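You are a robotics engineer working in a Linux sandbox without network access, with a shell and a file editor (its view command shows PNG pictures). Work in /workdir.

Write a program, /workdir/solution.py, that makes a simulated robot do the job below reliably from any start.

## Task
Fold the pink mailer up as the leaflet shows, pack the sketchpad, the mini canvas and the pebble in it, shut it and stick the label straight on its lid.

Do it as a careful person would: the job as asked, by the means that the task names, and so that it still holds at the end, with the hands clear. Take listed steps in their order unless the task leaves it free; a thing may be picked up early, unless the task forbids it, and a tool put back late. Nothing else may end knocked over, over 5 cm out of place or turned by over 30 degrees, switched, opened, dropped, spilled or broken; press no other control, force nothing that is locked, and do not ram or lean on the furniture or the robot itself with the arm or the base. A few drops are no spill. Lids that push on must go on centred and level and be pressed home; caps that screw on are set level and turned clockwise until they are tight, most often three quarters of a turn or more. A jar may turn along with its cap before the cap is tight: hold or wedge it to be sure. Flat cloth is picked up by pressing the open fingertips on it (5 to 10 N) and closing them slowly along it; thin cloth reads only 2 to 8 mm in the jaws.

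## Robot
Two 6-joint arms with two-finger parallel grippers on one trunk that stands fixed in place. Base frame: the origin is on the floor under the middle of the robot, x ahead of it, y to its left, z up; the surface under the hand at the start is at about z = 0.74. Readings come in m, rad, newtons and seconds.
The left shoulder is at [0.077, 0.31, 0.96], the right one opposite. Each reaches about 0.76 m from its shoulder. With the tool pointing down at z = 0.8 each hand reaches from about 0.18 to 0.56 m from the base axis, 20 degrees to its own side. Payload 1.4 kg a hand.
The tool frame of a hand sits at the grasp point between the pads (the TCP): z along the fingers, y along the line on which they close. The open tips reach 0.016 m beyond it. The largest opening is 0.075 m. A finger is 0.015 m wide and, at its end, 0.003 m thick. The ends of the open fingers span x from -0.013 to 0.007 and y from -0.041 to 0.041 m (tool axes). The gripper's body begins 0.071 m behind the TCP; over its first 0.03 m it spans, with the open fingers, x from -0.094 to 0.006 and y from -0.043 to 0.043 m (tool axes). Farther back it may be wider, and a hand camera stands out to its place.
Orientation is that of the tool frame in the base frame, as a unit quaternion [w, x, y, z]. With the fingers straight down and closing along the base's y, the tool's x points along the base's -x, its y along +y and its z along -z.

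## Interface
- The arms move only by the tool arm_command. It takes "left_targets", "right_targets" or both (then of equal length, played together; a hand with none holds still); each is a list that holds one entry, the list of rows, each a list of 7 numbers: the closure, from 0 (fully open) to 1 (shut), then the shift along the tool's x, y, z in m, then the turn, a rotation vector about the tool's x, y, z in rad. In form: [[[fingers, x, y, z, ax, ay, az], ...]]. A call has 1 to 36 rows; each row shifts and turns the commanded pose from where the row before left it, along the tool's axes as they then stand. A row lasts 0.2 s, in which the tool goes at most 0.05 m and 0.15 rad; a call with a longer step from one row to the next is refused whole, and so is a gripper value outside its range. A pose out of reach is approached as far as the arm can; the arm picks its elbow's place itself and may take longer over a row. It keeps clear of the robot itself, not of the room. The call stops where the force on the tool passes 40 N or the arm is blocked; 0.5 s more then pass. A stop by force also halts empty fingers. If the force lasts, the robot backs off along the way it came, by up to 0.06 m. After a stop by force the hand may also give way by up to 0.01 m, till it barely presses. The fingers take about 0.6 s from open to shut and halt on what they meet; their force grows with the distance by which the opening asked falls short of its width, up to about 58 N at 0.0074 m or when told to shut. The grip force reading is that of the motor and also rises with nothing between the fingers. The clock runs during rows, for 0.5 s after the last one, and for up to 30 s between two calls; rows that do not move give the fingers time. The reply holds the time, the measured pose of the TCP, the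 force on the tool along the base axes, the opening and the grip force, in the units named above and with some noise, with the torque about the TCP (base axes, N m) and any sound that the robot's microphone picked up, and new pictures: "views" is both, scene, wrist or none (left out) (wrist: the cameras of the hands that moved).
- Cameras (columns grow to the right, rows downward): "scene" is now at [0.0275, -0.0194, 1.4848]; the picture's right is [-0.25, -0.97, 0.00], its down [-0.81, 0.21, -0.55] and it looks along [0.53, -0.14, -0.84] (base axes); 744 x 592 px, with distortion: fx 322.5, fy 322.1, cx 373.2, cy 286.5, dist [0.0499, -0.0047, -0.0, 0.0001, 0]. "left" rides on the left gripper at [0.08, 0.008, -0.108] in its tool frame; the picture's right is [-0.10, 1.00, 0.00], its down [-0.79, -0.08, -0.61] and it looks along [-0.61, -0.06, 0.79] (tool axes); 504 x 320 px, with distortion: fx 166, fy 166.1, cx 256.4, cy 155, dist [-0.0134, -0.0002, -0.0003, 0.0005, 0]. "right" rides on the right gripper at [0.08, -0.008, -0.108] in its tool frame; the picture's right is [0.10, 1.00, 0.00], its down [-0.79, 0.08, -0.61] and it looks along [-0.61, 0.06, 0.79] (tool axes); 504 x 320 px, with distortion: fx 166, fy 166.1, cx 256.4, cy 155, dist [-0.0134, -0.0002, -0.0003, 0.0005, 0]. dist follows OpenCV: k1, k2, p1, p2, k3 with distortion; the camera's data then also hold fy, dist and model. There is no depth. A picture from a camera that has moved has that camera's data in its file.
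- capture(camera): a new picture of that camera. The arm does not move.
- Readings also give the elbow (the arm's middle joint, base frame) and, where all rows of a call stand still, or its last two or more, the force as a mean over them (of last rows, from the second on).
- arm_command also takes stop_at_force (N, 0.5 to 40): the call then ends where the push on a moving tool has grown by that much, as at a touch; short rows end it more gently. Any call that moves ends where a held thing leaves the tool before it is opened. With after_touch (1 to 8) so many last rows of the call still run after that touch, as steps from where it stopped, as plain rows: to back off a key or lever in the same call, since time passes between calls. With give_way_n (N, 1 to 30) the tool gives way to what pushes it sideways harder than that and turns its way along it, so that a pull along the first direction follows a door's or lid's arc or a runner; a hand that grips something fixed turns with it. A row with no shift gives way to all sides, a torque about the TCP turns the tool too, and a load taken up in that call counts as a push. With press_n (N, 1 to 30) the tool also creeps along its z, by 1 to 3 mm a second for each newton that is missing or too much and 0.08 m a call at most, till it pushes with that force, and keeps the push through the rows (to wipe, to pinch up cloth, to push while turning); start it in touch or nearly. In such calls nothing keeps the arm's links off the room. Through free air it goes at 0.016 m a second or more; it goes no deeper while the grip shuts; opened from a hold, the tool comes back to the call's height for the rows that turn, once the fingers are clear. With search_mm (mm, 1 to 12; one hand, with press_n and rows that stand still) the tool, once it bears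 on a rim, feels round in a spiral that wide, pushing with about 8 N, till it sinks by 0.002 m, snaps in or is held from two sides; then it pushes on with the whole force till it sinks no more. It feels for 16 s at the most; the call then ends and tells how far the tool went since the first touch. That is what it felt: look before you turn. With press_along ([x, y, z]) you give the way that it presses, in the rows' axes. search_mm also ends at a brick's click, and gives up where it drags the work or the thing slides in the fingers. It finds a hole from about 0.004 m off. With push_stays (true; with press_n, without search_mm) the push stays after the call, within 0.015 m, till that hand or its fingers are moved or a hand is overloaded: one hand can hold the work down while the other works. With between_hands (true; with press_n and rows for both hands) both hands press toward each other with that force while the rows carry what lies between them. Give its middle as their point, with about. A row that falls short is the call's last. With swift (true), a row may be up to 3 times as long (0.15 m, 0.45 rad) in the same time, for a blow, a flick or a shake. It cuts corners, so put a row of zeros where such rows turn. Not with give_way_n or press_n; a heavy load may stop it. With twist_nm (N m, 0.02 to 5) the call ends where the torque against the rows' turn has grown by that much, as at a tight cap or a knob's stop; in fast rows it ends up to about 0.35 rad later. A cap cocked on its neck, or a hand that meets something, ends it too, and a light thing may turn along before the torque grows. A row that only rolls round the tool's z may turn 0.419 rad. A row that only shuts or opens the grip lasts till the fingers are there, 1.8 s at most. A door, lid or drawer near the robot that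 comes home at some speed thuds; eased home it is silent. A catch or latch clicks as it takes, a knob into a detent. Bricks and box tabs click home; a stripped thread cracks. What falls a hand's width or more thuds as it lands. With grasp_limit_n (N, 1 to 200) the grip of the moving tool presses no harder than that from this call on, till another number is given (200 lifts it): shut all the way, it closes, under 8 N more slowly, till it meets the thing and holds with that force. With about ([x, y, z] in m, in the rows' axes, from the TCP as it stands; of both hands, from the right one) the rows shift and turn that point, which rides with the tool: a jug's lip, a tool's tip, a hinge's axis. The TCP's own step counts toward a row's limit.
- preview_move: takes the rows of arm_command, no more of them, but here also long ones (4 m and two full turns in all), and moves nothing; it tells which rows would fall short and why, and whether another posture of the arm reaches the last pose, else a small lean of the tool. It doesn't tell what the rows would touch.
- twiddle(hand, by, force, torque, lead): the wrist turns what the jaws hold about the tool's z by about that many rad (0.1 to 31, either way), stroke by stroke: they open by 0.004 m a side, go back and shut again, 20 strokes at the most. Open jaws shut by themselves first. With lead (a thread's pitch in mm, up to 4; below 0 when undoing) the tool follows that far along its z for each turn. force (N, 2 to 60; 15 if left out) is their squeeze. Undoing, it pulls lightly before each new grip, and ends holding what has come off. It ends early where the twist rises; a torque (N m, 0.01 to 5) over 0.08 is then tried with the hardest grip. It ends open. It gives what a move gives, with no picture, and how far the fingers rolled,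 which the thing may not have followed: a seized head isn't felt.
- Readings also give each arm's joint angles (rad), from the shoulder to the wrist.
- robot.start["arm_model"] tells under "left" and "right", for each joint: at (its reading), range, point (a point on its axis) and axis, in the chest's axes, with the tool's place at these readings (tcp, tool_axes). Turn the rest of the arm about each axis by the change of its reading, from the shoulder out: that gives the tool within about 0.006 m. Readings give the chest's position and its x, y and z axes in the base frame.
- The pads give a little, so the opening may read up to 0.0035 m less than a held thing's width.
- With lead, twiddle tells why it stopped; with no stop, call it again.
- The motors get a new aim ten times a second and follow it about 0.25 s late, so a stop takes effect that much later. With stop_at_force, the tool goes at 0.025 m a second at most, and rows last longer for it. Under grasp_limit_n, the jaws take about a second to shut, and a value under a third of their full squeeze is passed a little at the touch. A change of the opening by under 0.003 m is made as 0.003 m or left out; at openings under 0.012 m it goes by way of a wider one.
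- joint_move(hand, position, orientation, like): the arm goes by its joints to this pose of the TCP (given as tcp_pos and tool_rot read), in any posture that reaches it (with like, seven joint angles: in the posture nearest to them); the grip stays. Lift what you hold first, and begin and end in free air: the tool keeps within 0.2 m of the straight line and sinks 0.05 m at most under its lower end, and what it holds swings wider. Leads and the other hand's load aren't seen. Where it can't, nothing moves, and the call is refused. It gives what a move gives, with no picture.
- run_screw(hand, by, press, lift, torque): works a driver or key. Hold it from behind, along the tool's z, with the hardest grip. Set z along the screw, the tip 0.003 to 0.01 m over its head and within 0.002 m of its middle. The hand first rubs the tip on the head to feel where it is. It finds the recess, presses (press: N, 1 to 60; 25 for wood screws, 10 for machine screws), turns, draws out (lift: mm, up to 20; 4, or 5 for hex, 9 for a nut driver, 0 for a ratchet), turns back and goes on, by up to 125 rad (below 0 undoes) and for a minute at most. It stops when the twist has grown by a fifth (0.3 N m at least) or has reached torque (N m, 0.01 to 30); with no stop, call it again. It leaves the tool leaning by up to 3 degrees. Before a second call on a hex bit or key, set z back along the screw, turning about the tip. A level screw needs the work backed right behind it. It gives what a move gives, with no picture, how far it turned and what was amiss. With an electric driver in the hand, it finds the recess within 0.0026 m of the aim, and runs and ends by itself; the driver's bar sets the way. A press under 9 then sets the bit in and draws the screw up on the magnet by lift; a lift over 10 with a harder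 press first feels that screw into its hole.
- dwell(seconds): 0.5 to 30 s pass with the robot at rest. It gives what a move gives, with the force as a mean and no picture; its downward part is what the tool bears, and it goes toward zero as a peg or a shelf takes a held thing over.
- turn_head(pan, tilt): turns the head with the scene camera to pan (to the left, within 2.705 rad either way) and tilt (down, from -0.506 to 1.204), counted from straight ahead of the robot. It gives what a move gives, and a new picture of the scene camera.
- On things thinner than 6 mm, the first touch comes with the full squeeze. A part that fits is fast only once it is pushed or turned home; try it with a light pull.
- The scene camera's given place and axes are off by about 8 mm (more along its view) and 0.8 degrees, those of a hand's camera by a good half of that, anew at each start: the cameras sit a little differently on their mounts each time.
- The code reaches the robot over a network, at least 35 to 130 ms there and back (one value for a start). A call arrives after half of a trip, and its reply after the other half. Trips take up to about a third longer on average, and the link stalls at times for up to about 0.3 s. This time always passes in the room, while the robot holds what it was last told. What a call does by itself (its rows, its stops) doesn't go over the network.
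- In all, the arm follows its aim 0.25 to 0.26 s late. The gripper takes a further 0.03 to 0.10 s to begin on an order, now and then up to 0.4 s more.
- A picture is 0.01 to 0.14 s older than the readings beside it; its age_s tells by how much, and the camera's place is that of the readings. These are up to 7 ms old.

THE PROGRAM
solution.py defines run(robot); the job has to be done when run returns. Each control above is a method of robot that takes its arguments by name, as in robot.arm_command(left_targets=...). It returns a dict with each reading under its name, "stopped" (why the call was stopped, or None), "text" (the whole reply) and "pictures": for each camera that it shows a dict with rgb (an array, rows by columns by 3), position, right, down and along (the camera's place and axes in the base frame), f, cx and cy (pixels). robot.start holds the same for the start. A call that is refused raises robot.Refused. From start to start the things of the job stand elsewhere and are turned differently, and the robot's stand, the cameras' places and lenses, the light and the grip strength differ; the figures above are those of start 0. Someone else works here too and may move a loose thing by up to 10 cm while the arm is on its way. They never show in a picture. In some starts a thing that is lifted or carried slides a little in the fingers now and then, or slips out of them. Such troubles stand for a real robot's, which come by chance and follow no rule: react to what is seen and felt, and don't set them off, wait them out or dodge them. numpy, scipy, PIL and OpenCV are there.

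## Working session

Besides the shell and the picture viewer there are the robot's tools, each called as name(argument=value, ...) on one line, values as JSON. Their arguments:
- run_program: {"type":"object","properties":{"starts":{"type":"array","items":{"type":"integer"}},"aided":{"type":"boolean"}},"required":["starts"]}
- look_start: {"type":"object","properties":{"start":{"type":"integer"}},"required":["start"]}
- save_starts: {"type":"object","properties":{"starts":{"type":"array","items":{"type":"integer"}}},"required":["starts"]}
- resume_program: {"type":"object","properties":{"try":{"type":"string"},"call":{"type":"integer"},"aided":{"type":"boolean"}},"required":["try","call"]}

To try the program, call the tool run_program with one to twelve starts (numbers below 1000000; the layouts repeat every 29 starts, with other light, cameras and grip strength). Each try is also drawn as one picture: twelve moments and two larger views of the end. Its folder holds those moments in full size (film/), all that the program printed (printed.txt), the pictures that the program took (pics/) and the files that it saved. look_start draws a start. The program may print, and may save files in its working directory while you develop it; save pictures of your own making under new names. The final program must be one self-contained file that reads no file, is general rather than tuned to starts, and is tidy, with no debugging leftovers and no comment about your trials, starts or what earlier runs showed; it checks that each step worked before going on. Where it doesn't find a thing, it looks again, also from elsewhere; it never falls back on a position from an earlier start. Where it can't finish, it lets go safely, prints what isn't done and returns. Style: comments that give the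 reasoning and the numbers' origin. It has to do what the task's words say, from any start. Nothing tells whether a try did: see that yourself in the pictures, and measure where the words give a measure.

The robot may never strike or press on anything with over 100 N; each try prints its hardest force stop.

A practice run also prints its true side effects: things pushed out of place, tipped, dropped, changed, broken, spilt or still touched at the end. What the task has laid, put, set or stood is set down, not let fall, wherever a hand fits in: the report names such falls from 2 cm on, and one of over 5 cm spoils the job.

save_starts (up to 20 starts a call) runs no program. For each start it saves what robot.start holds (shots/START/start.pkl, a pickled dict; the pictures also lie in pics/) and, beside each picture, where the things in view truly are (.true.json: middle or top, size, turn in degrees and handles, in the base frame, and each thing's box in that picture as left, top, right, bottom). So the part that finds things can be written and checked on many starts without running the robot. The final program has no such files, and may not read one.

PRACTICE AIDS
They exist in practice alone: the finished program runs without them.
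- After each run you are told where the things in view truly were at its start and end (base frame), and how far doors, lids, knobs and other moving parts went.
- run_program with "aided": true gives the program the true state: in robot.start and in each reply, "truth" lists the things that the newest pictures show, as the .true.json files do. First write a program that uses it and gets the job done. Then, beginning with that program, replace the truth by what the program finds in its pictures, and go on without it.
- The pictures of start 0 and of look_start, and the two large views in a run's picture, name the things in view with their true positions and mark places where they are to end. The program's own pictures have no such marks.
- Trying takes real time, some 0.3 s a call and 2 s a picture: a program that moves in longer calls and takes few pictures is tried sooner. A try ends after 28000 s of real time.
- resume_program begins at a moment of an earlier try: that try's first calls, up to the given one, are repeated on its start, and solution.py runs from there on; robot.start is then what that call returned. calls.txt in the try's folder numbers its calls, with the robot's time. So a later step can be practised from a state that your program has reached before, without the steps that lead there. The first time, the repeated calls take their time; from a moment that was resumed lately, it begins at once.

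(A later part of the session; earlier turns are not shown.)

```bash
cd /workdir; cat src/fold.py
```

```text
# ------------------------------------------------------------------------------------------- creasing the flat blank
#
# Every crease springs back, so each flap is first bent well past the angle at which it is needed. Flat card offers
# nothing to grip: a hand stands astride the crease, one fingertip pressing the panel beside it and the other on the
# table beyond the flap, closes till it holds the flap by its edge, and rolls over the first fingertip.

EAR_LENGTH, INNER_LENGTH = .0557, .062


def astride(G, s, X, Y, pitch):
    """Makes waypoints for a hand astride the crease at (s X, Y): the inner fingertip u beyond it, the hand leaning inwards.

    The push acts at the inner fingertip, or with share 0 between the two.
    """
    def W(u, lean, gap, up=0, force=0, share=1, **pace):
        # A leaning finger touches with a corner, which lifts the middle of its end.
        Z = CARD + .003 * sin(max(lean, 0)) + .008 * abs(sin(pitch)) * cos(lean) + up
        w = way(G.box.frame, [s * (X + u), Y, Z], FRONT, (-s * lean, pitch), (-s, 0, 0), gap, push=downward(force), **pace)
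        across = np.array([0, (share - 1) * w.at[1], 0])
        w.tip, w.at = w.tip @ pose(p=across), w.at + across
        return w

    G.need(G.desk.margin(apply(G.box.frame, [s * (X + .07), Y, 0])), .008, .025, "the table's edge")
    return W


def unhand(G, arm, W, lean):
    G.move(arm, W(-.004, lean - 5, OPEN, force=10), W(-.004, 15, OPEN, force=4), W(-.009, 0, OPEN, .008))


def first_stroke(G, arm, W, size, lean):
    """Lifts a flat flap. The jaws close by position, since friction at the pressed tips would stall a light grip."""
    u = (size - OPEN) / 2 - .001
    G.move(arm, W(u, -4, OPEN, .015), W(u, -4, OPEN, speed=.04), W(u, -4, OPEN, force=16, share=0),
           W(-.004, -4, size + .004, force=18, share=.4, grip=size - .001, speed=.03, wait=2), squeeze=HARD)
    G.move(arm, W(-.003, -3, size + .002, force=20, grip=0, wait=2), squeeze=10)
    held = size if G.rehearsing else arm.opening
    G.move(arm, W(-.003, 8, held, force=20, grip=0, turn=.25), W(-.003, lean, held - .004, force=15, grip=0, turn=.5))
    unhand(G, arm, W, lean)


def lift_flap(G, arm, s, pitch):
    """Bends an inner side wall up a little, so that a finger can get under the side flap later."""
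    # Between ears that stand, the gripper's body only fits if the fingers are near the front.
    W = astride(G, s, .1631, -.035 * (max(G.box.angle[ear(t, s)] for t in WALL) > 30), pitch)
    G.jump(arm, W(-.007, 0, OPEN, .075, wait=1))
    look(G, arm, loose={('inner', s): 3})
    G.box.expect({('inner', s): 6}, {('inner', s): 18})
    first_stroke(G, arm, W, INNER_LENGTH, 47)
    G.move(arm, W(-.009, 0, OPEN, .075, wait=1))
    check(G, arm, .006)


def raise_ear(G, arm, s, t, pitch):
    """Strokes an ear up till it slides between the pads, and then presses it down on its wall.

    Only that leaves it upright. An ear that leans out would come down on the side flap and press its set out.
    """
    name, W = ear(t, s), astride(G, s, .09, t * .085, pitch)

    def over(angle, force, share):
        # The inner fingertip stays on the wall beyond the ear's end, while the outer one pushes the ear 40 mm up.
        u, Z = polar(.04, angle) + polar(.002, angle - 90) + (.059, -CARD / 2)
        return W(-.059, math.degrees(math.atan2(Z, u)), math.hypot(u, Z), force=force, share=share, speed=.08, turn=.45)

    G.jump(arm, W(-.009, 0, OPEN, .075, wait=1))
    look(G, arm, loose={name: 5})
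    start = G.box.angle[name]
    G.box.expect({name: 8}, {name: 88}, {name: 70}, {name: 45}, {name: 25})
    if start < 10:
        first_stroke(G, arm, W, EAR_LENGTH, 58)
    elif start < 62:
        G.move(arm, W(-.009, 0, OPEN, .012))
    for stroke in range(0 if start >= 62 else 1 if G.rehearsing else 4):
        G.move(arm, W(-.009, 0, OPEN, speed=.04), W(-.009, 0, OPEN, force=20),
               W(-.009, 0, .008 if stroke else .056, force=20, grip=0, speed=.03, wait=3), squeeze=9)
        held = .045 if G.rehearsing else arm.opening
        G.move(arm, W(-.009, 0, held, force=20, grip=0), W(-.006 if held > .02 else -.01, 58, max(CARD, held - .006), force=16, grip=0, turn=.55))
        by_its_faces = arm.opening < .01
        unhand(G, arm, W, 58)
        if by_its_faces:
            break
    G.move(arm, W(-.045, 0, OPEN, .012), W(-.059, 8, OPEN, .008), W(-.059, 8, OPEN, speed=.04), W(-.059, 14, OPEN, force=12),
           *[over(angle, 14 + 5 * u, .5 * u) for u, angle in zip(np.linspace(0, 1, 6), np.linspace(92, 170, 6))], squeeze=HARD)
    G.say('flat', arm)  #dev
    G.move(arm, over(150, 12, .2), over(120, 10, 0), W(-.059, 22, OPEN, force=6), W(-.059, 12, OPEN), W(-.048, 0, OPEN, .02),
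           W(-.045, 0, OPEN, .075, wait=1))
    check(G, arm, .008)


def flat_jobs(box):
    """What is left to do on the flat blank: (step, its arguments after the arm), the side flaps first."""
    if max(box.angle['front'], box.angle['back']) > 12:
        return []
    flaps = [(lift_flap, (s,)) for s in (1, -1) if box.angle['inner', s] < 11 and not hooked(box, s)]
    return flaps + [(raise_ear, (s, t)) for s in (1, -1) for t in (1, -1) if box.angle[ear(t, s)] < 79]


def flat_job(G, step, where):
    G.do(step, [(arm, *where, pitch) for arm in G.arms[::-1] for pitch in PITCHES])


def crease_blank(G):
    """Does one of these jobs: where the blank lies, if there is room for it, or else after moving the blank."""
    jobs = flat_jobs(G.box)
    for job in jobs:
        if G.ease_of(flat_job, *job, floor=.6):
            return flat_job(G, *job)
    if max(G.box.angle[ear(t, s)] for t in WALL for s in WALL) > 55:
        return arrange(G, (.41, -.22, -90), lambda G: flat_job(G, *jobs[0]))
    G.do(flat_job, [job for job in jobs if job[0] is raise_ear])


# ------------------------------------------------------------------------------------------------------ the side flaps

def creased(box, s):
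    return box.angle['top', s] + box.angle['inner', s] > 42


def hooked(box, s):
    return box.angle['outer', s] > 32 or creased(box, s)


def on_outer(outer, r=.0632, off=0):
    """The point r up an outer wall that is raised by so many degrees, and off it outwards, in the terms of at_side."""
    return [0, CARD / 2] + r * np.array([-cos(outer), sin(outer)]) - off * np.array([sin(outer), cos(outer)])


def hold_base(G, arm, X, Y, lean):
    """Presses the base on the table, after bringing it down if the blank has rocked back onto its lid."""
    def W(up, base=0, **pace):
        return way(G.box.frame @ pose(rot([-math.radians(base), 0, 0]), [0, .059, 0]), [X, Y - .059, .004 + up], FRONT, lean, gap=0, **pace)

    base = G.box.angle['base']
    G.jump(arm, W(.09, base))
    G.move(arm, *[W(.012, a, speed=.1, turn=.4) for a in np.linspace(base, 0, 1 + round(abs(base) / 12))], W(0, speed=.04),
           W(0, push=downward(16)))
    G.box.bend({'base': 0})
    arm.let_go = lambda: G.move(arm, W(.005), W(.09))


def hook_flap(G, arm, s, pitch):
    """Gets a finger under the side flap's lifted edge and swings the flap up past upright; it then rests at 44 degrees."""
    def W(u, Z, lean, **pace):
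        return way(G.box.frame, [s * (.0931 + u), 0, Z + .008 * abs(sin(pitch))], FRONT, (s * lean, pitch), (s, 0, 0), .035, **pace)

    G.jump(arm, W(.15, .075, 40, wait=1))
    look(G, arm, loose={('inner', s): 4, ('outer', s): 3})
    G.box.expect({('outer', s): 7, ('inner', s): 4}, {('outer', s): 43}, {('outer', s): 22})
    arc = [W(*polar(.108, a) + (0, CARD / 2), 40 - a / 8, push=(-2 * s * sin(a), 0, 2 * cos(a)), speed=.1) for a in range(12, 109, 12)]
    G.move(arm, W(.15, .015, 40), W(.145, .008, 40, speed=.05), W(.11, .008, 40, speed=.06), *arc,
           W(.02, .115, 25, speed=.1), W(.06, .13, 30), W(.11, .14, 35, wait=1))
    check(G, arm)


def crease_top(G, arm, s, pitch, lean):
    """Breaks the crease at the top of an outer wall. It is the stiffer of the two there and would stay straight in the roll.

    The jaws slide down over the inner wall and grip right up to that crease, so that a turn of the hand bends it alone.
    """
    W = at_side(G.box, s, -.03, pitch)

    def V(outer, slope, gap, out=0, force=0, **pace):
        middle, across = on_outer(outer) + out * np.array([-cos(slope), sin(slope)]), polar(gap / 2, 90 - slope)
        return W(middle + across, middle - across, force, share=.5, **pace)

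    outer = G.box.angle['outer', s]
    G.jump(arm, V(outer, outer + 12, .045, .09, wait=1))
    look(G, arm, loose={('outer', s): 4, ('inner', s): 4})
    outer = G.box.angle['outer', s]
    G.box.expect({('outer', s): 8, ('top', s): 6, ('inner', s): 6}, {('outer', s): 20, ('top', s): 48, ('inner', s): 16},
                 {('outer', s): 10, ('top', s): 5, ('inner', s): 30})
    G.move(arm, V(outer, outer + 10, .045, .04), V(outer, outer + 8, .036, .012, speed=.08, wait=1))
    G.move(arm, G.trimmed(arm, V(outer, outer + 6, .036, -.001, speed=.04)))
    G.clasp(arm, 0, 30)
    G.move(arm, *[V(outer + u * (12 - outer), outer + 6 + u * (84 + lean - outer), CARD, -.001 * (1 - u), 5 * u, grip=0, turn=.5)
                  for u in (.25, .5, .75, 1)])
    G.say('bend', arm)  #dev
    G.move(arm, V(24, 108, CARD, force=3, grip=0), V(24, 92, CARD, grip=0, turn=.5), V(24, 92, .035), V(24, 80, .04, .1, wait=1),
           squeeze=HARD)
    check(G, arm, .008)


def hook_left(G):
    G.do(hold_base, [(G.right, X, 0, (lean, pitch)) for X, lean in ((.04, 15), (.065, 30)) for pitch in PITCHES[:4]])
    G.do(hook_flap, [(G.left, -1, pitch) for pitch in PITCHES])
    G.release(G.right)


def crease_side(G, s, arms):
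    G.do(crease_top, [(arm, s, pitch, lean) for arm in arms for lean in (32, 26) for pitch in (-8, -15, -22, -30)])


# ------------------------------------------------------------------------------------------- the front and back walls

def raise_wall(G, arm, s, t, first, last, keep):
    """Bends a wall up by its ear in strokes, in each of which the hand's pitch goes from first to last.

    With keep, the hand stays on the ear with the wall upright; else the wall is left resting at about 45 degrees.
    """
    box, name, W = G.box, WALL[t], functools.partial(on_ear, G.box, s, t)
    loose = {name: 6, ear(t, s): 6}

    def V(angle, *height_and_jaws, **pace):
        return W(angle, first - t * (angle - start), *height_and_jaws, **pace)

    G.jump(arm, W(box.angle[name], -5, .06, True, wait=1))
    look(G, arm, loose=loose)
    G.move(arm, W(box.angle[name], first / 2, .035, True))
    for stroke in range(5):
        start = box.angle[name]
        bend = min(98, start + abs(last - first))
        # The card lags the hand by some 4 degrees, and the lid's weight takes 4 from where the back wall rests.
        rest = max(start, rest_after(bend - 4) - 4 * (t > 0))
        box.expect(loose, {name: rest})
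        G.move(arm, V(start, 0, True, speed=.08), V(start, wait=1))
        confirm_grip(G, arm, 'the ear')
        final = keep and bend > 88
        if final:
            # The other hand has kept the blank from rocking between the strokes, and has to be gone before this one.
            G.release(G.other(arm))
            G.park(G.other(arm))
        G.move(arm, *[V(a, push=downward(6), turn=.5) for a in np.linspace(start, bend, 5)[1:]])
        G.say('stroke', arm)  #dev
        if final:
            G.need(bend, 85, 96, 'the strokes are too short')
            box.bend({name: bend - 6})
            arm.let_go = lambda: G.move(arm, V(bend - 4), V(bend - 4, 0, True), V(bend - 4, .05, True), W(90, -25, .1, True))
            return
        G.move(arm, *[V(a, push=downward(3)) for a in np.linspace(bend, rest + 2, 3)[1:]], V(rest), V(rest, 0, True))
        box.bend({name: rest})
        if not keep and (rest > 40 or stroke == 3):
            G.need(rest, 25, 40, 'the strokes are too short')
            G.move(arm, V(rest, .03, True), W(rest, -5, .06, True, wait=1))
            return check(G, arm, .006)
        sight(G, arm, loose=loose)
    raise Trouble('the back wall does not come upright')


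def hold_ear(G, arm, s, pitch):
    """Takes the upright back wall over by its other ear."""
    def W(wall, *height_and_jaws, **pace):
        return on_ear(G.box, s, 1, wall, pitch + 90 - wall, *height_and_jaws, **pace)

    G.jump(arm, W(90, .07, True, wait=1))
    # An ear that leans out may have pressed the side flap down.
    look(G, arm, loose={'front': 3, 'back': 4, ear(1, s): 5, ('outer', s): 5, 'lid': 3}, guesses=[{}, {('outer', s): 5}])
    wall = G.box.angle['back']
    G.move(arm, W(wall, .03, True), W(wall, 0, True, speed=.08), W(wall, wait=1))
    confirm_grip(G, arm, 'the ear')
    G.move(arm, W(93, push=downward(10)))
    G.box.bend({'back': 89})
    arm.let_go = lambda: G.move(arm, W(91), W(91, 0, True), W(91, .09, True))


def capture(G, arm, s, tilt):
    """Holds both walls upright with one hand, its fingertips on the top edges of the two ears of one side.

    One fingertip presses squarely on the front ear's edge, which lets it drag the front wall up to its stop. The other one
    then lands on the back ear. An ear's edge is level for 32 mm from its wall, and each tip keeps to the middle of that.
    """
    box, gap = G.box, OPEN - .004

    def edge(t, wall):
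        out = .022 * cos(box.angle[ear(t, s)]) * np.interp(wall, (70, 92), (1, .4))
        return np.r_[s * (.0905 + out), on_wall(t, wall, .022, .061)]

    def W(a, b, wall=92, **pace):
        # The hand leans away from the other one at first, but not at the end, where its wrist would ride up on the lid.
        return pair(box.frame, a, b, (s, 0, 0), (s * np.interp(wall, (45, 80), (12, tilt)), 0), **pace)

    def V(wall, off=0, force=0, up=0, **pace):
        normal, along = np.r_[0, polar(1, 180 - wall)], np.r_[0, polar(1, 90 - wall)]
        p = edge(-1, wall) + off * normal + up * UP
        return W(p, p + np.r_[0, polar(gap, 6)], wall, push=.04 * max(0, wall - start) * along - force * normal, **pace)

    start = box.angle['front']
    G.jump(arm, V(start, .012, up=.03, wait=1))
    look(G, arm, loose={'front': 4, 'back': 3, ear(-1, s): 4, ear(1, s): 4})
    start = box.angle['front']
    G.move(arm, V(start, .012, speed=.08, wait=1))
    G.move(arm, G.trimmed(arm, V(start, speed=.04)), V(start + 3, force=4, speed=.03), V(start + 15, force=8, speed=.05),
           *[V(wall, force=9, speed=.06) for wall in np.linspace(start + 15, 94, 4)[1:]])
    G.say('one', arm)  #dev
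    # A finger that has missed the edge sinks by as much as it was to push, or is held back by the wall.
    if not G.rehearsing and (arm.lag[2] < -.006 or length(arm.lag) > .016) and not FAKE:
        raise Trouble('the finger has slipped off the front ear')
    a, across = edge(-1, 92), np.array([0, 1, 0])
    G.move(arm, W(a, a + gap * across, share=.2, push=(0, 2, -14), turn=.3), W(a, a + gap * across, share=.5, push=(0, 1, -20), wait=1),
           # At its stop the front wall leans in by 2 degrees, and would catch the inner wall on its top edge.
           W(a - .004 * across, a + gap * across, share=.5, push=downward(20), wait=1))
    G.say('two', arm)  #dev
    box.bend({'front': 89, 'back': 90})
    box.expect({})
    arm.let_go = lambda: withdraw(G, arm, OPEN, .08)


def true_walls(G, arm):
    """Moves the fingertips that hold the walls up, where a picture has shown one of these to lean by more than its error."""
    front, back = (.00106 * (aim - G.box.angle[name]) * (not low < G.box.angle[name] < high)
                   for name, aim, low, high in (('front', 89, 85, 91.5), ('back', 89, 85, 95)))
    if front or back:
        w = arm.aim
        G.move(arm, Way(pose(p=G.box.frame[:3, 1] * (front - back) / 2) @ w.tip, w.at, min(OPEN, w.grip - front - back), w.push, wait=2))


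def roll_side(G, arm, s, pitch, lean, low_lean):
    """Raises an outer wall, rolls the inner one over the ears, and pushes it down till its tabs click into the base."""
    box, W = G.box, at_side(G.box, s, -.015, pitch)
    flap = ('outer', s), ('top', s), ('inner', s)

    def inner_tip(p, gap, lean, *push, **pace):
        return W(p, p - polar(gap, lean), *push, **pace)

    def outer_tip(q, gap, lean, *push, **pace):
        return W(q + polar(gap, lean), q, *push, **pace)

    def under(outer, off=0, force=0, **pace):
        # While the wall is flatter than the fingers, their side lifts its upper edge; later their tips push on its face.
        tilt = np.interp(outer, (30, 100), (low_lean, 25))
        normal, reach = min(tilt, 90 - outer), np.interp(outer, (40, 80), (low_lean / 1800, .014))
        inwards, Z = on_outer(outer) + polar(reach, normal - 90) - polar(np.interp(outer, (40, 60), (.008, .004)) + off, normal)
        return inner_tip((inwards, max(Z, .006)), .001, tilt, force, outer - 90, grip=0, **pace)

    def across(Z, gap, force=0, lean=0, inwards=.0034, **pace):
        return outer_tip((inwards, Z) - polar(gap / 2, lean), gap, lean, force, share=.5, **pace)

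    def on_ridge(Z, force=0, **pace):
        return across(Z, .003, force, 0 if s in box.locked else 6, .0075, **pace)

    def level():
        return .016 if G.rehearsing else apply(arm.tcp, TIP)[2] - TABLE

    def hear_click():
        if 'click' in G.heard and s not in box.locked:
            box.locked = (*box.locked, s)
            box.bend({**dict.fromkeys((*flap, ear(-1, s), ear(1, s)), 90), 'front': 88, 'back': 88, 'lid': 0})
            box.expect({'front': 3, 'back': 3, 'lid': 3})
            G.release(G.other(arm))
            G.park(G.other(arm))

    G.heard = ''
    G.jump(arm, inner_tip((-.08, .085), .04, lean - 6, wait=1))
    look(G, arm, .004, {'front': 5, 'back': 7, 'lid': 2, flap[0]: 6, flap[1]: 4, flap[2]: 6}, box.guesses)
    if min(box.angle['front'], box.angle['back']) < 72:
        raise Trouble('the walls have fallen back')
    if G.other(arm).let_go and not box.locked:
        true_walls(G, G.other(arm))
    box.expect(dict.fromkeys(flap, 8), *[dict(zip(flap, angles)) for angles in ((49, 55, 58), (49, 56, 34), (90, 73, 106), (45, 50, 15))])
    start = box.angle[flap[0]]
    if start < 38:
        # The shut fingers lift the outer wall from below and bend it past upright, so that it comes to rest half up.
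        G.move(arm, inner_tip((-.078, .045), .001, low_lean), under(start, .014, speed=.08), under(start, .004, speed=.04),
               *[under(outer, force=3, speed=.08) for outer in np.linspace(start, 102, 6)[1:]],
               under(70), under(45, .002), inner_tip((-.06, .05), .001, low_lean))
    if rolled(box.angle, s):
        G.move(arm, across(.095, .034, lean=10), across(.05, .034, lean=3), across(.018, .034, lean=3, speed=.08, wait=1))
    else:
        # One finger pushes the outer wall up and the other one the inner wall over; the hand turns upright and goes down.
        G.move(arm, inner_tip((-.043, .075), .044, lean - 2, wait=1), *[
            outer_tip(on_outer(outer, r, off), gap, tilt, *push, speed=.08) for outer, r, off, gap, tilt, *push in (
                (50, .056, .006, .044, lean - 2, 2, 20), (70, .052, .002, .044, 38, 4, 10), (90, .05, .0015, .038, 35, 5, 20),
                (90, .044, .002, .036, 14, 4, 60), (90, .03, .002, .036, 3, 5, 90))],
               outer_tip((-.002, .017), .034, 4, 5, speed=.06, wait=2))
    # The tabs rub over the base on their way to the slots. They only get there if the jaws shut low down and don't push.
    Z = level()
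    G.move(arm, outer_tip((-.002, Z), .034, 3))
    if Z < .045:
        G.move(arm, across(Z - .002, SIDE_WALL, grip=0, wait=3), squeeze=HARD)
    G.say('shut', arm)  #dev
    upright = G.rehearsing or .005 < arm.opening < .0115 or FAKE
    for squeeze in (10, 6):
        if upright and 'click' not in G.heard:
            # Jaws that are eased slide down, and their friction takes the inner wall along.
            Z = level()
            G.move(arm, across(Z, SIDE_WALL, grip=0), across(Z - .005, SIDE_WALL, 20, grip=0, wait=2), squeeze=squeeze)
    Z = level()
    G.move(arm, across(Z, SIDE_WALL, grip=arm.grip), across(Z, .022, wait=1))
    hear_click()
    G.move(arm, across(max(Z, .045), .022), across(.083, .022, lean=10), squeeze=HARD)
    if upright:
        # The tabs catch with the wall's top still 7 degrees short of level, and 20 N on it take them the rest of the way.
        G.move(arm, on_ridge(.078, wait=1))
        G.move(arm, G.trimmed(arm, on_ridge(.069, speed=.04)), on_ridge(.067, 20, wait=2), on_ridge(.07), on_ridge(.09))
        G.heard += 'click' * (G.rehearsing or FAKE)
        hear_click()
    G.move(arm, outer_tip((-.025, .115), .04, 10, share=.5, wait=1))
    if sight(G, arm, .006, box.loose, box.guesses):
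        box.expect({})


ROLL_LEANS = (44, 44), (36, 36), (36, 16)   # the last is for where the feeder stands close beside the flap


def raise_front(G):
    G.do(raise_wall, [(G.right, 1, -1, first, last, False) for first, last in ((-35, 25), (-30, 25), (-25, 25), (-20, 25), (-25, 18))])


def roll_left(G):
    G.do(roll_side, [(G.left, -1, pitch, *leans) for leans in ROLL_LEANS for pitch in (-25, -19, -31)])


def lock_left(G):
    """The walls only stay up once a side is locked, so the right hand keeps them up while the left one rolls its side."""
    left, right = G.arms
    G.do(hold_base, [(left, -.015, -.042, (-13, pitch)) for pitch in (-27, -33)])
    G.do(raise_wall, [(right, 1, 1, first, last, True) for first, last in ((25, -42), (25, -34), (18, -42), (32, -28))])
    G.do(hold_ear, [(left, -1, pitch) for pitch in (-33, -38, -43, -27)])
    G.do(capture, [(right, 1, tilt) for tilt in (3, 6)])
    for _ in range(4):
        roll_left(G)
        if G.box.locked:
            return
    raise Trouble('the left side has not clicked')


def lock_right(G):
    if not hooked(G.box, 1):
        G.do(hook_flap, [(G.right, 1, pitch) for pitch in (-16, -8, -24, 0)])
    if hooked(G.box, 1) and not creased(G.box, 1):
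        crease_side(G, 1, [G.right])
    if creased(G.box, 1):
        G.do(roll_side, [(G.right, 1, pitch, *leans) for leans in ROLL_LEANS for pitch in (-22, -30, -15)])
```

```bash
cd /workdir; cat src/place.py src/main.py
```

```text
# ------------------------------------------------------------------------------------- holding and moving the mailer

PITCHES = (0, -8, 8, -16, 16, -24, -32)      # a hand's lean towards the lid, the likelier ones first


def withdraw(G, arm, gap, back):
    """Takes the push off, opens the jaws to that gap and draws the hand back along its fingers."""
    tcp = arm.aim.tcp
    G.move(arm, way_to(tcp, arm.aim.grip), way_to(tcp, gap), way_to(tcp @ pose(p=-back * UP), gap), squeeze=HARD)


def press(G, arm, force):
    G.move(arm, Way(arm.aim.tip, arm.aim.at, arm.aim.grip, downward(force)))


def on_wall(t, wall, y, z):
    """Y and Z of an ear's point that is y from its wall and z up it, when that wall is raised by so many degrees."""
    return t * (.059 + z * cos(wall) - y * sin(wall)), CARD / 2 + z * sin(wall) + y * cos(wall)


def on_ear(box, s, t, wall, pitch, up=0, opened=False, **pace):
    """The waypoint for a grip on an ear's middle. Open jaws straddle the ear where it leans at rest."""
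    Y, Z = on_wall(t, wall, .036, .036)
    X = .0905 + opened * cos(box.angle[ear(t, s)]) * np.interp(wall, (0, 90), (.046, .034))
    return way(box.frame, [s * X, Y + up * sin(pitch), Z + up * cos(pitch)], FRONT, (0, pitch),
               gap=opened * np.interp(wall, (0, 90), (.05, .032)), **pace)


def confirm_grip(G, arm, what, least=.0006, most=.005):
    if not G.rehearsing and not least < arm.opening < most and not FAKE:
        raise Trouble(what + ' is not in the jaws')


def at_side(box, s, Y, pitch):
    """Makes waypoints for work on a side wall.

    The fingertips are at p and q, each given as (inwards from the wall's crease, up); the push slopes down from inwards.
    """
    def W(p, q, force=0, slope=90, **pace):
        a, b = ([s * (.0931 - inwards), Y, Z] for inwards, Z in (p, q))
        return pair(box.frame, a, b, FRONT, (0, pitch), push=force * np.array([-s * cos(slope), 0, -sin(slope)]), **pace)
    return W


def card_gap(G, frame):
    return min(.05, cKDTree(G.desk.points).query(G.box.points(frame), distance_upper_bound=.05)[0].min())


def weigh_place(G, frame, relief=0):
    """Rehearses the mailer itself at a place: clear of other things, and with no more than a corner of its base off the table."""
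    G.need(card_gap(G, frame), .004 - relief / 8, .025 - relief, 'the card meets things')
    G.need(min(map(G.desk.margin, apply(frame, spread_over(OUTLINES[0], 1)))), -.03, .015, "the table's edge")


def slide(G, arm, place):
    """Slides the mailer, which the hand holds, to a new place. The pads hold it rigidly, so it follows the hand."""
    hand, goal = inv(G.box.frame) @ arm.aim.tip, on_table(*place)
    count = steps(arm.aim.tip, goal @ hand, .04, .2)
    tips = [between(arm.aim.tip, goal @ hand, (k + 1) / count) for k in range(count)]
    if G.rehearsing:
        # Card that lies near other things can't be farther from them as it sets out.
        relief = np.clip(.025 - card_gap(G, G.box.frame), 0, .02)
        for k, tip in enumerate(tips):
            G.box.place = place_of(tip @ inv(hand))
            weigh_place(G, G.box.frame, relief * (1 - (k + 1) / count))
            G.move(arm, Way(tip, arm.aim.at, arm.aim.grip))
    else:
        press(G, arm, 0)
        before = inv(arm.tcp) @ G.box.frame
        G.move(arm, Way(tips[-1], arm.aim.at, arm.aim.grip, speed=.09, turn=.35))
        G.box.place = place_of(arm.tcp @ before)
        G.doubt[30:, 30:] += np.diag([.004, .004, 2]) ** 2
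    G.box.place[2] = place[2] + wrap(G.box.place[2] - place[2])


def drag(G, arm, s, t, pitch, place):
    """Moves the blank by an ear that stands."""
    box, loose = G.box, {ear(t, s): 6, WALL[t]: 3}

    def W(*height_and_jaws, **pace):
        return on_ear(box, s, t, box.angle[WALL[t]] - t * box.angle['base'], pitch, *height_and_jaws, **pace)

    G.jump(arm, W(.06, True, wait=1))
    look(G, arm, .006, loose)
    G.move(arm, W(.03, True), W(0, True, speed=.08), W(wait=1))
    confirm_grip(G, arm, 'the ear')
    slide(G, arm, place)
    G.move(arm, W(0, True), W(.06, True, wait=1))
    look(G, arm, .006, loose)


def on_side(box, s, pitch, Z, gap, **pace):
    """The waypoint astride a rolled side wall, near its front, out of the lid's way."""
    return at_side(box, s, -.022, pitch)([.0034 + gap / 2, Z], [.0034 - gap / 2, Z], share=.5, **pace)


def side_release(G, arm, s, pitch):
    W = functools.partial(on_side, G.box, s, pitch)
    return lambda: G.move(arm, W(.04, SIDE_WALL, grip=0), W(.04, .03), W(.12, .035))


def hold_side(G, arm, s, pitch):
    W = functools.partial(on_side, G.box, s, pitch)
    if arm.hold == (s, pitch):
        return
    G.release(G.other(arm))
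    G.jump(arm, W(.11, .045, wait=1))
    look(G, arm, .008, {'lid': 3, ('wing', s): 3})
    card = G.box.points()
    G.need(hand_gap(W(.04, .02).tcp, .02, card[card[:, 2] > TABLE + .08]), -.003, .006, 'the lid')
    G.move(arm, W(.08, .035), W(.04, .035, speed=.1), W(.04, SIDE_WALL, grip=0, wait=2))
    confirm_grip(G, arm, 'the side wall', .004, .016)
    arm.hold, arm.let_go = (s, pitch), side_release(G, arm, s, pitch)


def carry(G, arm, s, pitch, place):
    hold_side(G, arm, s, pitch)
    slide(G, arm, place)
    G.release(arm)


def remoteness(place, other):
    """How far apart two places of the mailer are; 5 cm count as much as 25 degrees."""
    return length((np.asarray(place) - other) / (.05, .05, 25))


def transfer(G, goal):
    """Brings the mailer to a place, in stages if one grip doesn't reach all the way."""
    for stage_count in range(3):
        here = G.box.place
        if remoteness(here, goal) < (.4 if stage_count else .1):
            return
        sides = [s for s in WALL if rolled(G.box.angle, s)]
        if sides:
            step, grips = carry, [(G.arms[s > 0], s, pitch) for pitch in (-30, -22, -38, -44) for s in sides]
        else:
            step, grips = drag, [(arm, s, t, pitch) for pitch in (-8, -20, 5) for t in (1, -1) for s in (1, -1)
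                                 for arm in G.arms[::-1] if G.box.angle[ear(t, s)] > 55 and (t > 0 or G.box.angle['base'] < 5)]
        stages = [here + np.multiply(share, goal - here) for share in (1, (1, 1, .4), (.4, .4, 1), .5, (1, 0, .5), (0, 1, .5))]
        G.do(step, [(*grip, stage) for stage in stages for grip in grips],
             [2 * (stage is not stages[0]) + .3 * remoteness(stage, goal) + .7 * k / len(grips)
              for stage in stages for k in range(len(grips))])
    G.need(1 - remoteness(G.box.place, goal), 0, .5, 'the mailer can not be brought there')


def places_near(G, wish):
    """Places for the mailer and their costs, which grow with the distance from the wish; staying put saves a move."""
    places = [wish + np.array(d) for d in itertools.product((-.06, -.04, -.02, 0, .02, .04), np.arange(-.24, .07, .03),
                                                            np.arange(-45, 46, 9))]
    return [G.box.place] + places, np.array([.35 * remoteness(G.box.place, wish) - .4]
                                            + [.35 * remoteness(place, wish) for place in places])


def make_room(G, wish, work):
    """Brings the mailer to the place nearest to the wish that gives room for some work."""
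    def work_at(G, place):
        G.box.place = place
        work(G)

    def bring_there(G, place):
        if place is not G.box.place:
            weigh_place(G, on_table(*place))
        G.need(G.ease_of(work_at, place, floor=G.floor) - G.slack, 0, 1, G.why)
        transfer(G, place)

    places, costs = places_near(G, wish)
    best, = G.choose(bring_there, [(place,) for place in places], costs)
    if G.ease_of(bring_there, best) < .3:
        # Where room is scarce, a finer search round that place finds some more.
        shifts = list(itertools.product((0, -.01, .01), (0, -.015, .015), (0, -4.5, 4.5)))[1:]
        best, = G.choose(bring_there, [(best,)] + [(best + shift,) for shift in shifts], [-.5] + [0] * len(shifts))
    transfer(G, best)


def arrange(G, wish, work):
    make_room(G, wish, work)
    work(G)


def with_holder(G, s, wish, work, pitches=(-35, -42, -28)):
    """The same for work during which the other hand holds the side s; that hand also brings the box there."""
    arm = G.arms[s > 0]

    def hold_there(G, pitch, place):
        hold_side(G, arm, s, pitch)
        if remoteness(place, G.box.place) > .2:
            slide(G, arm, place)
        press(G, arm, 8)
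        work(G)

    def hold_it(G):
        G.do(hold_there, [(pitch, G.box.place) for pitch in pitches])

    places, costs = places_near(G, wish)
    try:
        best = G.choose(hold_there, [(pitch, place) for pitch in pitches for place in places],
                        np.concatenate([costs + .25 * k for k in range(len(pitches))]))
    except Trouble:
        return arrange(G, wish, hold_it)
    hold_there(G, *best)


# ----------------------------------------------------------------------------------------------------------- the job

def next_step(G):
    """The first thing that the state of the job still calls for: (what it is, how often it may be tried, the step).

    The places wished for are those at which both arms reach that step best.
    """
    box = G.box
    if -1 not in box.locked:
        if rolled(box.angle, -1):
            return 'locking the left side', 5, lambda G: arrange(G, (.4, -.12, -110), roll_left)
        if flat_jobs(box):
            return 'creasing the blank', 16, crease_blank
        if not hooked(box, -1):
            return 'raising the left flap', 4, lambda G: arrange(G, (.42, -.15, -85), hook_left)
        if not creased(box, -1):
            return 'creasing the left flap', 4, lambda G: arrange(G, (.42, -.15, -90), lambda G: crease_side(G, -1, G.arms))
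        if box.angle['front'] < 28:
            return 'raising the front wall', 5, lambda G: arrange(G, (.425, -.14, -80), raise_front)
        return 'locking the left side', 5, lambda G: arrange(G, (.4, -.12, -130), lock_left)
    if 1 not in box.locked:
        return 'locking the right side', 6, lambda G: with_holder(G, -1, (.42, -.15, -90), lock_right, (-25, -32))
    for name in GOODS:
        if name in G.desk.things:
            return 'packing the ' + name, 8, lambda G: pack_goods(G, name)
    if box.angle['lid'] < 80:
        if box.angle['lid'] > 32:
            return 'raising the lid again', 4, lid_up
        if box.angle['tuck'] < 30:
            return 'folding the tuck flap', 4, lambda G: with_holder(G, 1, (.44, -.18, -80), tuck_in)
        for s, wish in ((-1, (.375, -.08, -90)), (1, (.385, -.1, -103))):
            if box.angle['wing', s] < 85:
                return 'folding the wings', 8, lambda G: with_holder(G, -s, wish, lambda G: wing_in(G, s))
        return 'shutting the lid', 4, shut_for_label
    if 'label' in G.desk.things:
        return 'laying the label', 4, lambda G: label_box(G, label_grips(G))
    if not G.labelled:
        return 'pressing the label on', 3, press_label
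    return None


def let_go(G):
    """Takes both hands off whatever they hold or touch."""
    for arm in G.arms:
        try:
            if arm.load and holds_goods(G, arm):
                arm.rebase(0)
                G.move(arm, way_to(pose(p=.05 * UP) @ arm.tcp, 0))
                arm.put_back()
            elif arm.let_go:
                G.release(arm)
            elif apply(arm.tcp, TIP)[2] < TABLE + .17:
                arm.rebase(arm.grip)
                withdraw(G, arm, min(OPEN, arm.opening + .02), .05)
        except Trouble as trouble:
            print('  letting go:', trouble)
        arm.load = 0
    G.desk.heed()


def regroup(G):
    """After trouble: lets go, and finds out anew where the mailer is and how it has been left."""
    let_go(G)
    box = G.box
    if not box.locked and box.angle['front'] > 12:
        # Walls that neither a hand nor a rolled side holds have fallen back, and the blank may have rocked onto its lid.
        front = min(box.angle['front'], 46)
        fallen = [{'front': front, 'back': back, 'base': base} for back, base in ((42, 0), (42, 42), (20, 20), (0, 0))]
        box.expect({**dict.fromkeys(NAMES[5:], 5), **box.loose, 'front': 8, 'back': 8, 'base': 5},
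                   *[{**guess, **walls} for guess in box.guesses
                     for walls in ([{'front': 84, 'back': 84}] if rolled({**box.angle, **guess}, -1) else fallen)])
    box.bend(box.guesses[0])
    find_mailer(G, 40)
    # Some shapes look alike from the head, so a hand's camera has the last word.
    box.expect(box.loose, {}, *box.guesses)
    x, y, _ = box.place
    G.do(overview, [(G.right, x - dx, y - dy, lean) for dy in (.12, .2) for dx in (.05, .1) for lean in (-20, 0)])
    check(G, G.right)


def run(robot):
    G, tries, lost = Rig(robot), collections.Counter(), survey
    G, tries, lost = begin(G, tries, lost)  #dev
    while True:
        what, allowed, step = ('looking round', 12, lost) if lost else next_step(G) or (None, 0, None)
        G.mark(what, tries, lost)  #dev
        if step is None:
            for arm in G.arms:
                G.park(arm)
            return print('done')
        tries[what] += 1
        if tries[what] > allowed:
            let_go(G)
            return print('not done: stuck at', what)
        try:
            step(G)
            lost = None
        except Trouble as trouble:
            print(f'{what}: {trouble}')
            lost = lost or regroup
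```

```bash
cd /workdir; cat src/pack.py src/shut.py
```

```text
# ----------------------------------------------------------------------------------------------------------- packing

# Where each thing goes. Two columns leave room for the fingers beside the things, and for the wings and the tuck flap
# along the walls. The farther back a thing lies, the more the hand has to pitch away from the upright lid, and the
# farther before its middle (off) it is gripped.
Berth = collections.namedtuple('Berth', 'X Y pitches off')
BERTHS = {'sketchpad': Berth(-.034, .006, (30, 36), 0), 'mini canvas': Berth(.033, .028, (35,), .008),
          'pebble': Berth(.033, -.023, (17, 25), 0)}
SQUEEZE = 15                     # holds the heaviest of them, and marks none


def at_goods(top, name, pitch, off, up, gap=0, **pace):
    """The waypoint for a grip across a thing's width, with the fingertips just clear of what it lies on."""
    return way(top, [0, -off, .0035 + .005 * sin(abs(pitch)) - KINDS[name].height + up], FRONT, (0, -pitch), gap=gap, **pace)


def symmetry(name):
    """By how many degrees a thing can be turned and offer the same grip; a round one offers one wherever it is tried."""
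    kind = KINDS[name]
    return 20 if kind.round else 90 if kind.width == kind.depth else 180


def relocate(G, arm, name):
    """Looks for a thing from the hand above it. Returns whether it still lies where it lay: someone may have moved it."""
    if G.rehearsing:
        return True
    if FAKE: return True  #dev
    view, before = take_picture(G, arm)[0], G.desk.things[name]
    # A glare may take two thirds of the contrasts, but from so near nothing else shows a fifth of them.
    top = find(view, name, before, .12, box=G.box, least=.25)
    if top is None:
        search(G, name)
        return False
    top[2, 3] = G.desk.level(top[:3, 3]) + KINDS[name].height
    top = refine(view, KINDS[name], top)
    turn = wrap(heading_of(top) - heading_of(before), symmetry(name))
    G.desk.note(name, on_table(*top[:2, 3], heading_of(before) + turn) @ pose(p=(top[2, 3] - TABLE) * UP))
    return length(top[:3, 3] - before[:3, 3]) < .025 and abs(turn) < 12


def search(G, name):
    """Looks for a lost thing with the head camera. One that is nowhere on the table may have fallen into the box."""
    for arm in G.arms:
        G.park(arm)
    for towards in (G.desk.board[:2, 3], (.4, 0), G.box.place):
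        if find_on_table(G, take_picture(G, None, towards)[0], name):
            return
    x, y, _ = G.box.place
    G.do(overview, [(G.left, x - dx, y + dy, lean) for dy in (.03, .08) for dx in (.03, .06) for lean in (0, 20)])
    if find(take_picture(G, G.left)[0], name, G.box.frame @ pose(p=(CARD + KINDS[name].height) * UP), .07) is None:
        raise Trouble(f'the {name} is not to be seen')
    G.desk.forget(name)


def pick(G, arm, name, turn, pitch, off):
    """Picks a thing up, unless it turns out to have been moved. Returns whether it did."""
    def W(*height_and_jaws, **pace):
        return at_goods(G.desk.things[name] @ pose(spin(turn)), name, pitch, off, *height_and_jaws, **pace)

    G.jump(arm, W(.06, OPEN, wait=1))
    if not relocate(G, arm, name):
        return False
    G.desk.heed(but=(name, 'board'))
    G.need(hand_gap(W(0).tcp, OPEN, G.box.points()), .003, .02, 'the mailer')
    G.move(arm, W(.022, OPEN, speed=.08, wait=1))
    G.move(arm, G.trimmed(arm, W(0, OPEN, speed=.04)))
    G.clasp(arm, 0, SQUEEZE)
    if holds_goods(G, arm):
        arm.load, arm.put_back = .045, lambda: set_down(G, arm, W, jump=True)
        G.move(arm, W(.03, speed=.1), W(.11))
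    if not holds_goods(G, arm):
        raise Trouble(f'the {name} is not in the jaws')
    return True


def holds_goods(G, arm):
    return G.rehearsing or .04 < arm.opening < .069 or FAKE


def set_down(G, arm, W, jump=False):
    """Lowers what the hand holds till it is borne, and lets go. W makes the waypoints, from their height and the jaws' gap."""
    if jump:
        G.jump(arm, W(.075, wait=1))
    G.move(arm, G.trimmed(arm, W(.03, speed=.07, wait=1)))
    if not G.rehearsing and arm.lag[2] > .012:
        raise Trouble('the thing has caught on the way down')
    G.move(arm, G.trimmed(arm, W(0, speed=.04)), W(0, push=downward(2), wait=1))
    if not holds_goods(G, arm):
        raise Trouble('the thing has slipped from the jaws')
    gap = min(OPEN, (.052 if G.rehearsing or FAKE else arm.opening) + .009)
    G.clasp(arm, gap)
    arm.load = 0
    G.move(arm, W(.03, gap, speed=.08), W(.11, gap))


def stow(G, arm, name, pitch):
    X, Y, _, off = BERTHS[name]

    def W(*height_and_jaws, **pace):
        return at_goods(G.box.frame @ pose(p=[X, Y, CARD + KINDS[name].height]), name, pitch, off, *height_and_jaws, **pace)

    G.jump(arm, W(.095, wait=1))
    sight(G, arm, .002, {'lid': 4})
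    G.move(arm, W(.075, wait=1))
    set_down(G, arm, W)
    G.desk.forget(name)
    trace_packed(G, arm, name)  #dev


def pack(G, arm, name, turn, pitch):
    return pick(G, arm, name, turn, pitch, BERTHS[name].off) and stow(G, arm, name, pitch)


def pack_as_it_lies(G, name):
    G.do(pack, [(G.left, name, turn, pitch) for pitch in BERTHS[name].pitches for turn in range(0, 360, symmetry(name))])


def fetch(G, name):
    """Takes a thing that offers no grip fit for its berth in any way that it can, and lays it down where it does."""
    height, others = KINDS[name].height, [cloud for key, cloud in G.desk.clouds.items() if key not in (name, 'board')]
    tree = cKDTree(np.vstack([*others, G.box.points()])[:, :2])
    spots = sorted(itertools.product(np.arange(.34, .58, .03), np.arange(0, .45, .03)), key=lambda spot: math.dist(spot, (.44, .22)))

    def lay_down(G, pitch, x, y, heading):
        top = on_table(x, y, heading) @ pose(p=(G.desk.level((x, y, 0)) - TABLE + height) * UP)
        rim = apply(top, [(*polar(.05, a), 0) for a in range(0, 360, 45)])
        G.need(min(map(G.desk.margin, rim)), 0, .02, "the table's edge")
        G.need(tree.query((x, y))[0] * (len(set(map(G.desk.level, rim))) == 1), .055, .075, 'other things')
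        set_down(G, G.left, functools.partial(at_goods, top, name, pitch, 0), jump=True)
        G.desk.note(name, top)
        if G.rehearsing:
            pack_as_it_lies(G, name)

    def bring(G, turn, pitch):
        places = [(pitch, *spot, heading) for spot in spots for heading in (-90, -120, -60)]
        return pick(G, G.left, name, turn, pitch, 0) and G.do(lay_down, places)

    # Jaws that close askew by up to 25 degrees still pass the thing. A hand that leans far reaches far.
    grips = list(itertools.product(range(0, 360, symmetry(name)), (0, -12, 12, -25, 25), (20, 0, 33, 39, 44, -20, -32)))
    G.do(bring, [(turn + skew, pitch) for turn, skew, pitch in grips], [abs(skew) / 20 + abs(pitch) / 100 for _, skew, pitch in grips])


def room_to_pack(G):
    for name in GOODS:
        G.do(stow, [(G.left, name, pitch) for pitch in BERTHS[name].pitches[:1]])


def pack_goods(G, name):
    if not G.ease_of(room_to_pack, floor=.3):
        make_room(G, (.385, -.11, -125), room_to_pack)
    if G.ease_of(pack_as_it_lies, name, floor=.15):
        pack_as_it_lies(G, name)
    else:
        fetch(G, name)


# ------------------------------------------------------------------------------------------------------------ the lid
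#
# The lid stands upright on the back wall at an angle of 0, and is shut at 90.

LID_LENGTH = .1151


def on_lid(lid, along, depth=0):
    """Y and Z of the point so far along the lid from its crease and so deep on its inner side."""
    return np.array([.059, .064]) + polar(along, 90 + lid) - polar(depth, lid)


def on_tuck(lid, tuck, r, off=0):
    """The same for the point r along the tuck flap and off its outer face."""
    return on_lid(lid, LID_LENGTH + r * cos(tuck) + off * sin(tuck), r * sin(tuck) - off * cos(tuck))


def glance(G, arm, s, loose):
    """Looks at the box from beside its lid."""
    def from_there(G, lean, Y):
        G.jump(arm, way(G.box.frame, [s * .17, Y, .15], FRONT, (s * lean, 0), gap=.05, wait=1))

    G.do(from_there, [(lean, Y) for Y in (.04, 0) for lean in (45, 30)])
    look(G, arm, .004, loose)


def at_tuck(box, s, slant):
    """Makes waypoints for a grip on the tuck flap's end s."""
    def W(lid, tuck, gap=0, back=0, **pace):
        flap = box.frame @ pose(rot([math.radians(lid + tuck), 0, 0]), [s * .056, *on_tuck(lid, tuck, .02)])
        return Way(flap @ pose(axes([-s * cos(slant), 0, -sin(slant)], -UP)), TIP + back * UP, gap, **pace)
    return W


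def grip_tuck(G, arm, s, W, gap):
    glance(G, arm, s, {'lid': 3, 'tuck': 3, ('wing', s): 4})
    lid, tuck = G.box.angle['lid'], G.box.angle['tuck']
    G.jump(arm, W(lid, tuck, gap + .005, .1))
    G.move(arm, W(lid, tuck, gap, .04, wait=1))
    G.move(arm, G.trimmed(arm, W(lid, tuck, gap, speed=.1)))
    G.clasp(arm, 0)
    confirm_grip(G, arm, 'the tuck flap')
    return lid, tuck


def fold_tuck(G, arm, s, slant, last):
    """Grips the tuck flap from its end and rolls it over; it then rests at about 44 degrees."""
    W, rest = at_tuck(G.box, s, slant), 44
    lid, tuck = grip_tuck(G, arm, s, W, .045)
    G.box.expect({'lid': 4, 'tuck': 6}, {'tuck': rest})
    G.move(arm, *[W(lid - 6 * u, tuck + (last - tuck) * u, turn=.55) for u in np.linspace(0, 1, 7)[1:]])
    G.say('tuck', arm)  #dev
    confirm_grip(G, arm, 'the tuck flap', most=.008)
    G.move(arm, W(lid, (rest + last) / 2), W(lid, rest + 12), W(lid, rest + 12, .035), W(lid, rest + 12, .035, .1))
    G.box.bend({'tuck': rest})
    G.box.expect({})


def raise_lid(G, arm, s, slant):
    """Stands a lid that has sprung open again up by its tuck flap. A push along the lid keeps the box from sliding."""
    W = at_tuck(G.box, s, slant)
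    lid, tuck = grip_tuck(G, arm, s, W, .024)
    G.box.expect({'lid': 6, 'tuck': 6}, {'lid': 12}, {'lid': 25})
    G.move(arm, *[W(a, tuck, push=G.box.frame[:3, :3] @ [0, *-polar(3, 90 + a)], speed=.08) for a in np.linspace(lid, 2, 6)[1:]])
    G.say('raised', arm)  #dev
    G.move(arm, W(10, tuck), W(10, tuck, .024), W(10, tuck, .024, .06))
    check(G, arm, .01)


def fold_wing(G, arm, s, lean, twist):
    """Sweeps a wing in with one finger and pinches it against the lid with the other one behind that.

    A wing has to rest at 88 to 95 degrees: with less it lands on the side wall, with more it is in the tuck flap's way.
    Only a bend to about 168 degrees leaves that much, and the jaws' gap sets this bend whatever the arm's error.
    """
    box, name = G.box, ('wing', s)

    def V(X, depth, gap, along=.064, lid=0, push=(0, 0, 0), **pace):
        # X and depth are those of the front finger's pad.
        w = way(box.frame @ pose(spin(s * twist), [s * X, *on_lid(box.angle['lid'] + lid, along, depth)]), (0, 0, 0), (-s, 0, 0),
                (s * lean, 0), FRONT, gap, **pace)
        w.push = box.frame[:3, :3] @ np.asarray(push, float)
        return w

    def W(wing, off=.005, r=.04, force=0, up=0, **pace):
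        return V(.082 + r * cos(wing) + off * sin(wing), r * sin(wing) - off * cos(wing), .062, np.interp(wing, (40, 100), (.054, .064)) + up,
                 push=force * np.array([-s * sin(wing), -cos(wing), 0]), **pace)

    G.jump(arm, W(box.angle[name], .015, .085, up=.045, wait=1))
    look(G, arm, loose={'lid': 3, name: 5})
    start = box.angle[name]
    # An unbroken crease takes up to 5.5 N and pushes the lid along before it gives. A wing that is nearly there is pinched harder.
    fresh, tight = start < 15, np.interp(start, (70, 86), (.014, .011))
    sweep = [W(a, force=np.interp(a, (0, 24, 50, 100), (2, 5.5, 4, 3.5) if fresh else (1, 2, 3, 3.5)),
               lid=fresh * np.interp(a, (0, 24, 50, 90), (2, 12, 7, 0)), speed=.07) for a in np.linspace(start, 108, 2 + round((108 - start) / 14))]
    box.expect({'lid': 4, name: 7}, {name: 90}, {name: 62}, {name: 30})
    G.move(arm, W(start, .022, .07, up=.02), W(start, .022, speed=.1), *sweep, V(.066, .042, .046, push=(-3 * s, 0, 0), wait=1),
           V(.048, .037, .038, push=(-6 * s, 0, 0), speed=.06, wait=1), V(.042, tight - .0015, tight, speed=.05, wait=2))
    G.say('pinched', arm)  #dev
    G.move(arm, V(.05, .036, .046, speed=.08), V(.062, .064, OPEN, speed=.1), V(.1, .064, OPEN, .08), V(.14, .064, OPEN, .11, wait=1))
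    check(G, arm)


def at_lid(G, arm, X, lean):
    """Makes waypoints with one fingertip at p and the other at q (Y and Z), and a push down and towards the back."""
    def W(p, q, share=.5, down=0, back=0, speed=.07, **pace):
        return pair(G.box.frame, [X, *p], [X, *q], (arm.s, 0, 0), (arm.s * lean, 0), share, push=(0, back, -down), speed=speed, **pace)
    return W


def wedge(W, lid, tuck, r, *push, **pace):
    """The fingertips on the lid and on the tuck flap; r tells how far each is from the crease between the two."""
    return W(on_lid(lid, LID_LENGTH - r[0], -.002), on_tuck(lid, tuck, r[1], .002), .5, *push, turn=.45, **pace)


def over_tuck(W, lid, tuck, r, force=0, up=0, **pace):
    """One fingertip on the tuck flap, and the other one level with it behind the lid."""
    q = on_tuck(lid, tuck, r[1], .002) + [0, up]
    return W(q + [min(OPEN, r[1] + .024), 0], q, .8, force, force / 4, **pace)


def enter_wedge(G, arm, W, r, give):
    """Presses the tuck flap down with one fingertip and brings the other one behind the lid.

    On the way the lid leans forward by `give` degrees. The fingertip follows that, or it would slide towards the crease.
    """
    box, force = G.box, .085 / r[1]
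    G.jump(arm, over_tuck(W, box.angle['lid'], box.angle['tuck'], r, up=.055, speed=.2, wait=1))
    look(G, arm, .006, {'lid': 4, 'tuck': 6, ('wing', -1): 2, ('wing', 1): 2})
    lid, rest = box.angle['lid'], min(box.angle['tuck'], 70)
    G.move(arm, over_tuck(W, lid, rest, r, up=.02),
           *[over_tuck(W, lid + more * give, tuck, r, share * force)
             for more, tuck, share in ((0, rest, 0), (.8, rest + 14, .35), (1, 90, .7), (.8, 104, .9))],
           wedge(W, lid + .7 * give, 110, r, force, force / 4, wait=1))
    box.bend({'lid': lid + give, 'tuck': 105})


def depth_of_wedge(G, arm, usual):
    """How far from the crease the fingertips are on the V, by their gap and by the V's angle in a picture."""
    box = G.box
    if G.rehearsing or FAKE:
        return usual, usual
    look(G, arm, .005, {'lid': 6, 'tuck': 8}, [{}, {'tuck': 90}, {'tuck': 125}, {'tuck': 70, 'lid': box.angle['lid'] + 10}])
    if box.angle['tuck'] < 85:
        raise Trouble('the tuck flap has slipped from the jaws')
    return np.full(2, np.clip((arm.opening - CARD) / 2 / cos(box.angle['tuck'] / 2), .02, .044))


def break_lid(G, arm, X, lean):
    """Breaks the lid's crease, which gives with a jerk at 23 degrees. Pressed down by a narrow V, the box doesn't slide."""
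    W, r = at_lid(G, arm, X, lean), (.019, .028)
    G.box.expect({'lid': 6, 'tuck': 8}, {'lid': 15, 'tuck': 56}, {'lid': 0, 'tuck': 56}, {'lid': 28, 'tuck': 56})
    enter_wedge(G, arm, W, r, 6)
    G.say('entry', arm)  #dev
    G.move(arm, wedge(W, 14, 112, r, 5, 0), wedge(W, 22, 112, r, 5, -.8), wedge(W, 28, 112, r, 3, 0))
    G.say('broken', arm)  #dev
    G.move(arm, wedge(W, 16, 108, r, 1.5, .5), over_tuck(W, 16, 85, r), over_tuck(W, 16, 55, r), over_tuck(W, 16, 55, r, up=.055, wait=1))
    check(G, arm, .006)


def shut_lid(G, arm, X, lean):
    """One fingertip behind the lid and one on the tuck flap squeeze the two into a V and swing that down.

    With the lid at 60 degrees, the flap's end passes inside the front wall if it is bent by 106 degrees or more. It then
    springs against that wall and so keeps the lid shut, unless it has been bent much farther. The V creeps out of the jaws
    and pushes the box along, so pictures keep its angle right.
    """
    box, W, bend = G.box, at_lid(G, arm, X, lean), 118

    def on_top(lid, slope=8, gap=.06, force=0, off=0, speed=.05, **pace):
        p = on_lid(lid, LID_LENGTH - r[0], -.002 - off)
        return W(p, p - polar(gap, slope), 0, force, speed=speed, **pace)

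    box.expect({'lid': 5, 'tuck': 8}, dict.fromkeys(('lid', 'tuck', ('wing', -1), ('wing', 1)), 90),
               *[{'lid': lid, 'tuck': tuck} for lid in (49, 25, 10) for tuck in (45, 68)])
    enter_wedge(G, arm, W, (.044, .044), 15)
    for usual, lid in (.038, 40), (.033, 53):
        r = depth_of_wedge(G, arm, usual)
        G.move(arm, wedge(W, min(lid - 5, box.angle['lid']), bend, r, 2, .5), wedge(W, lid, bend, r, 1.8, .4))
        box.bend({'lid': lid + 2, 'tuck': 112})
    r = depth_of_wedge(G, arm, .03)
    G.move(arm, wedge(W, 55, bend, r, 1.8, .4), wedge(W, 64, bend, r, 1.5, .3), wedge(W, 69, 110, r, 1.5))
    G.say('in', arm)  #dev
    G.move(arm, on_top(74, 25, .05, 1.5), on_top(79, 12, force=2), on_top(90, force=4, speed=.04), on_top(90, force=14, wait=2),
           on_top(90, off=.003), on_top(90, off=.03), on_top(90, off=.12, speed=.2, wait=1))
    check(G, arm, .008)


def tuck_in(G):
    G.do(fold_tuck, [(G.left, -1, slant, last) for last in (115, 108) for slant in (0, 10)])


def lid_up(G):
    G.do(raise_lid, [(arm, arm.s, slant) for slant in (0, 10, 20) for arm in G.arms])


def wing_in(G, s):
    G.do(fold_wing, [(G.arms[s > 0], s, 40, twist) for twist in (12, 16, 8, 20, 4)])


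def shut_box(G):
    postures = [(arm, arm.s * X, lean) for arm in G.arms[::-1] for X in (0, .025) for lean in (25, 33, 15)]
    if G.box.angle['lid'] < 4:
        G.do(break_lid, postures)
    G.do(shut_lid, postures)
```

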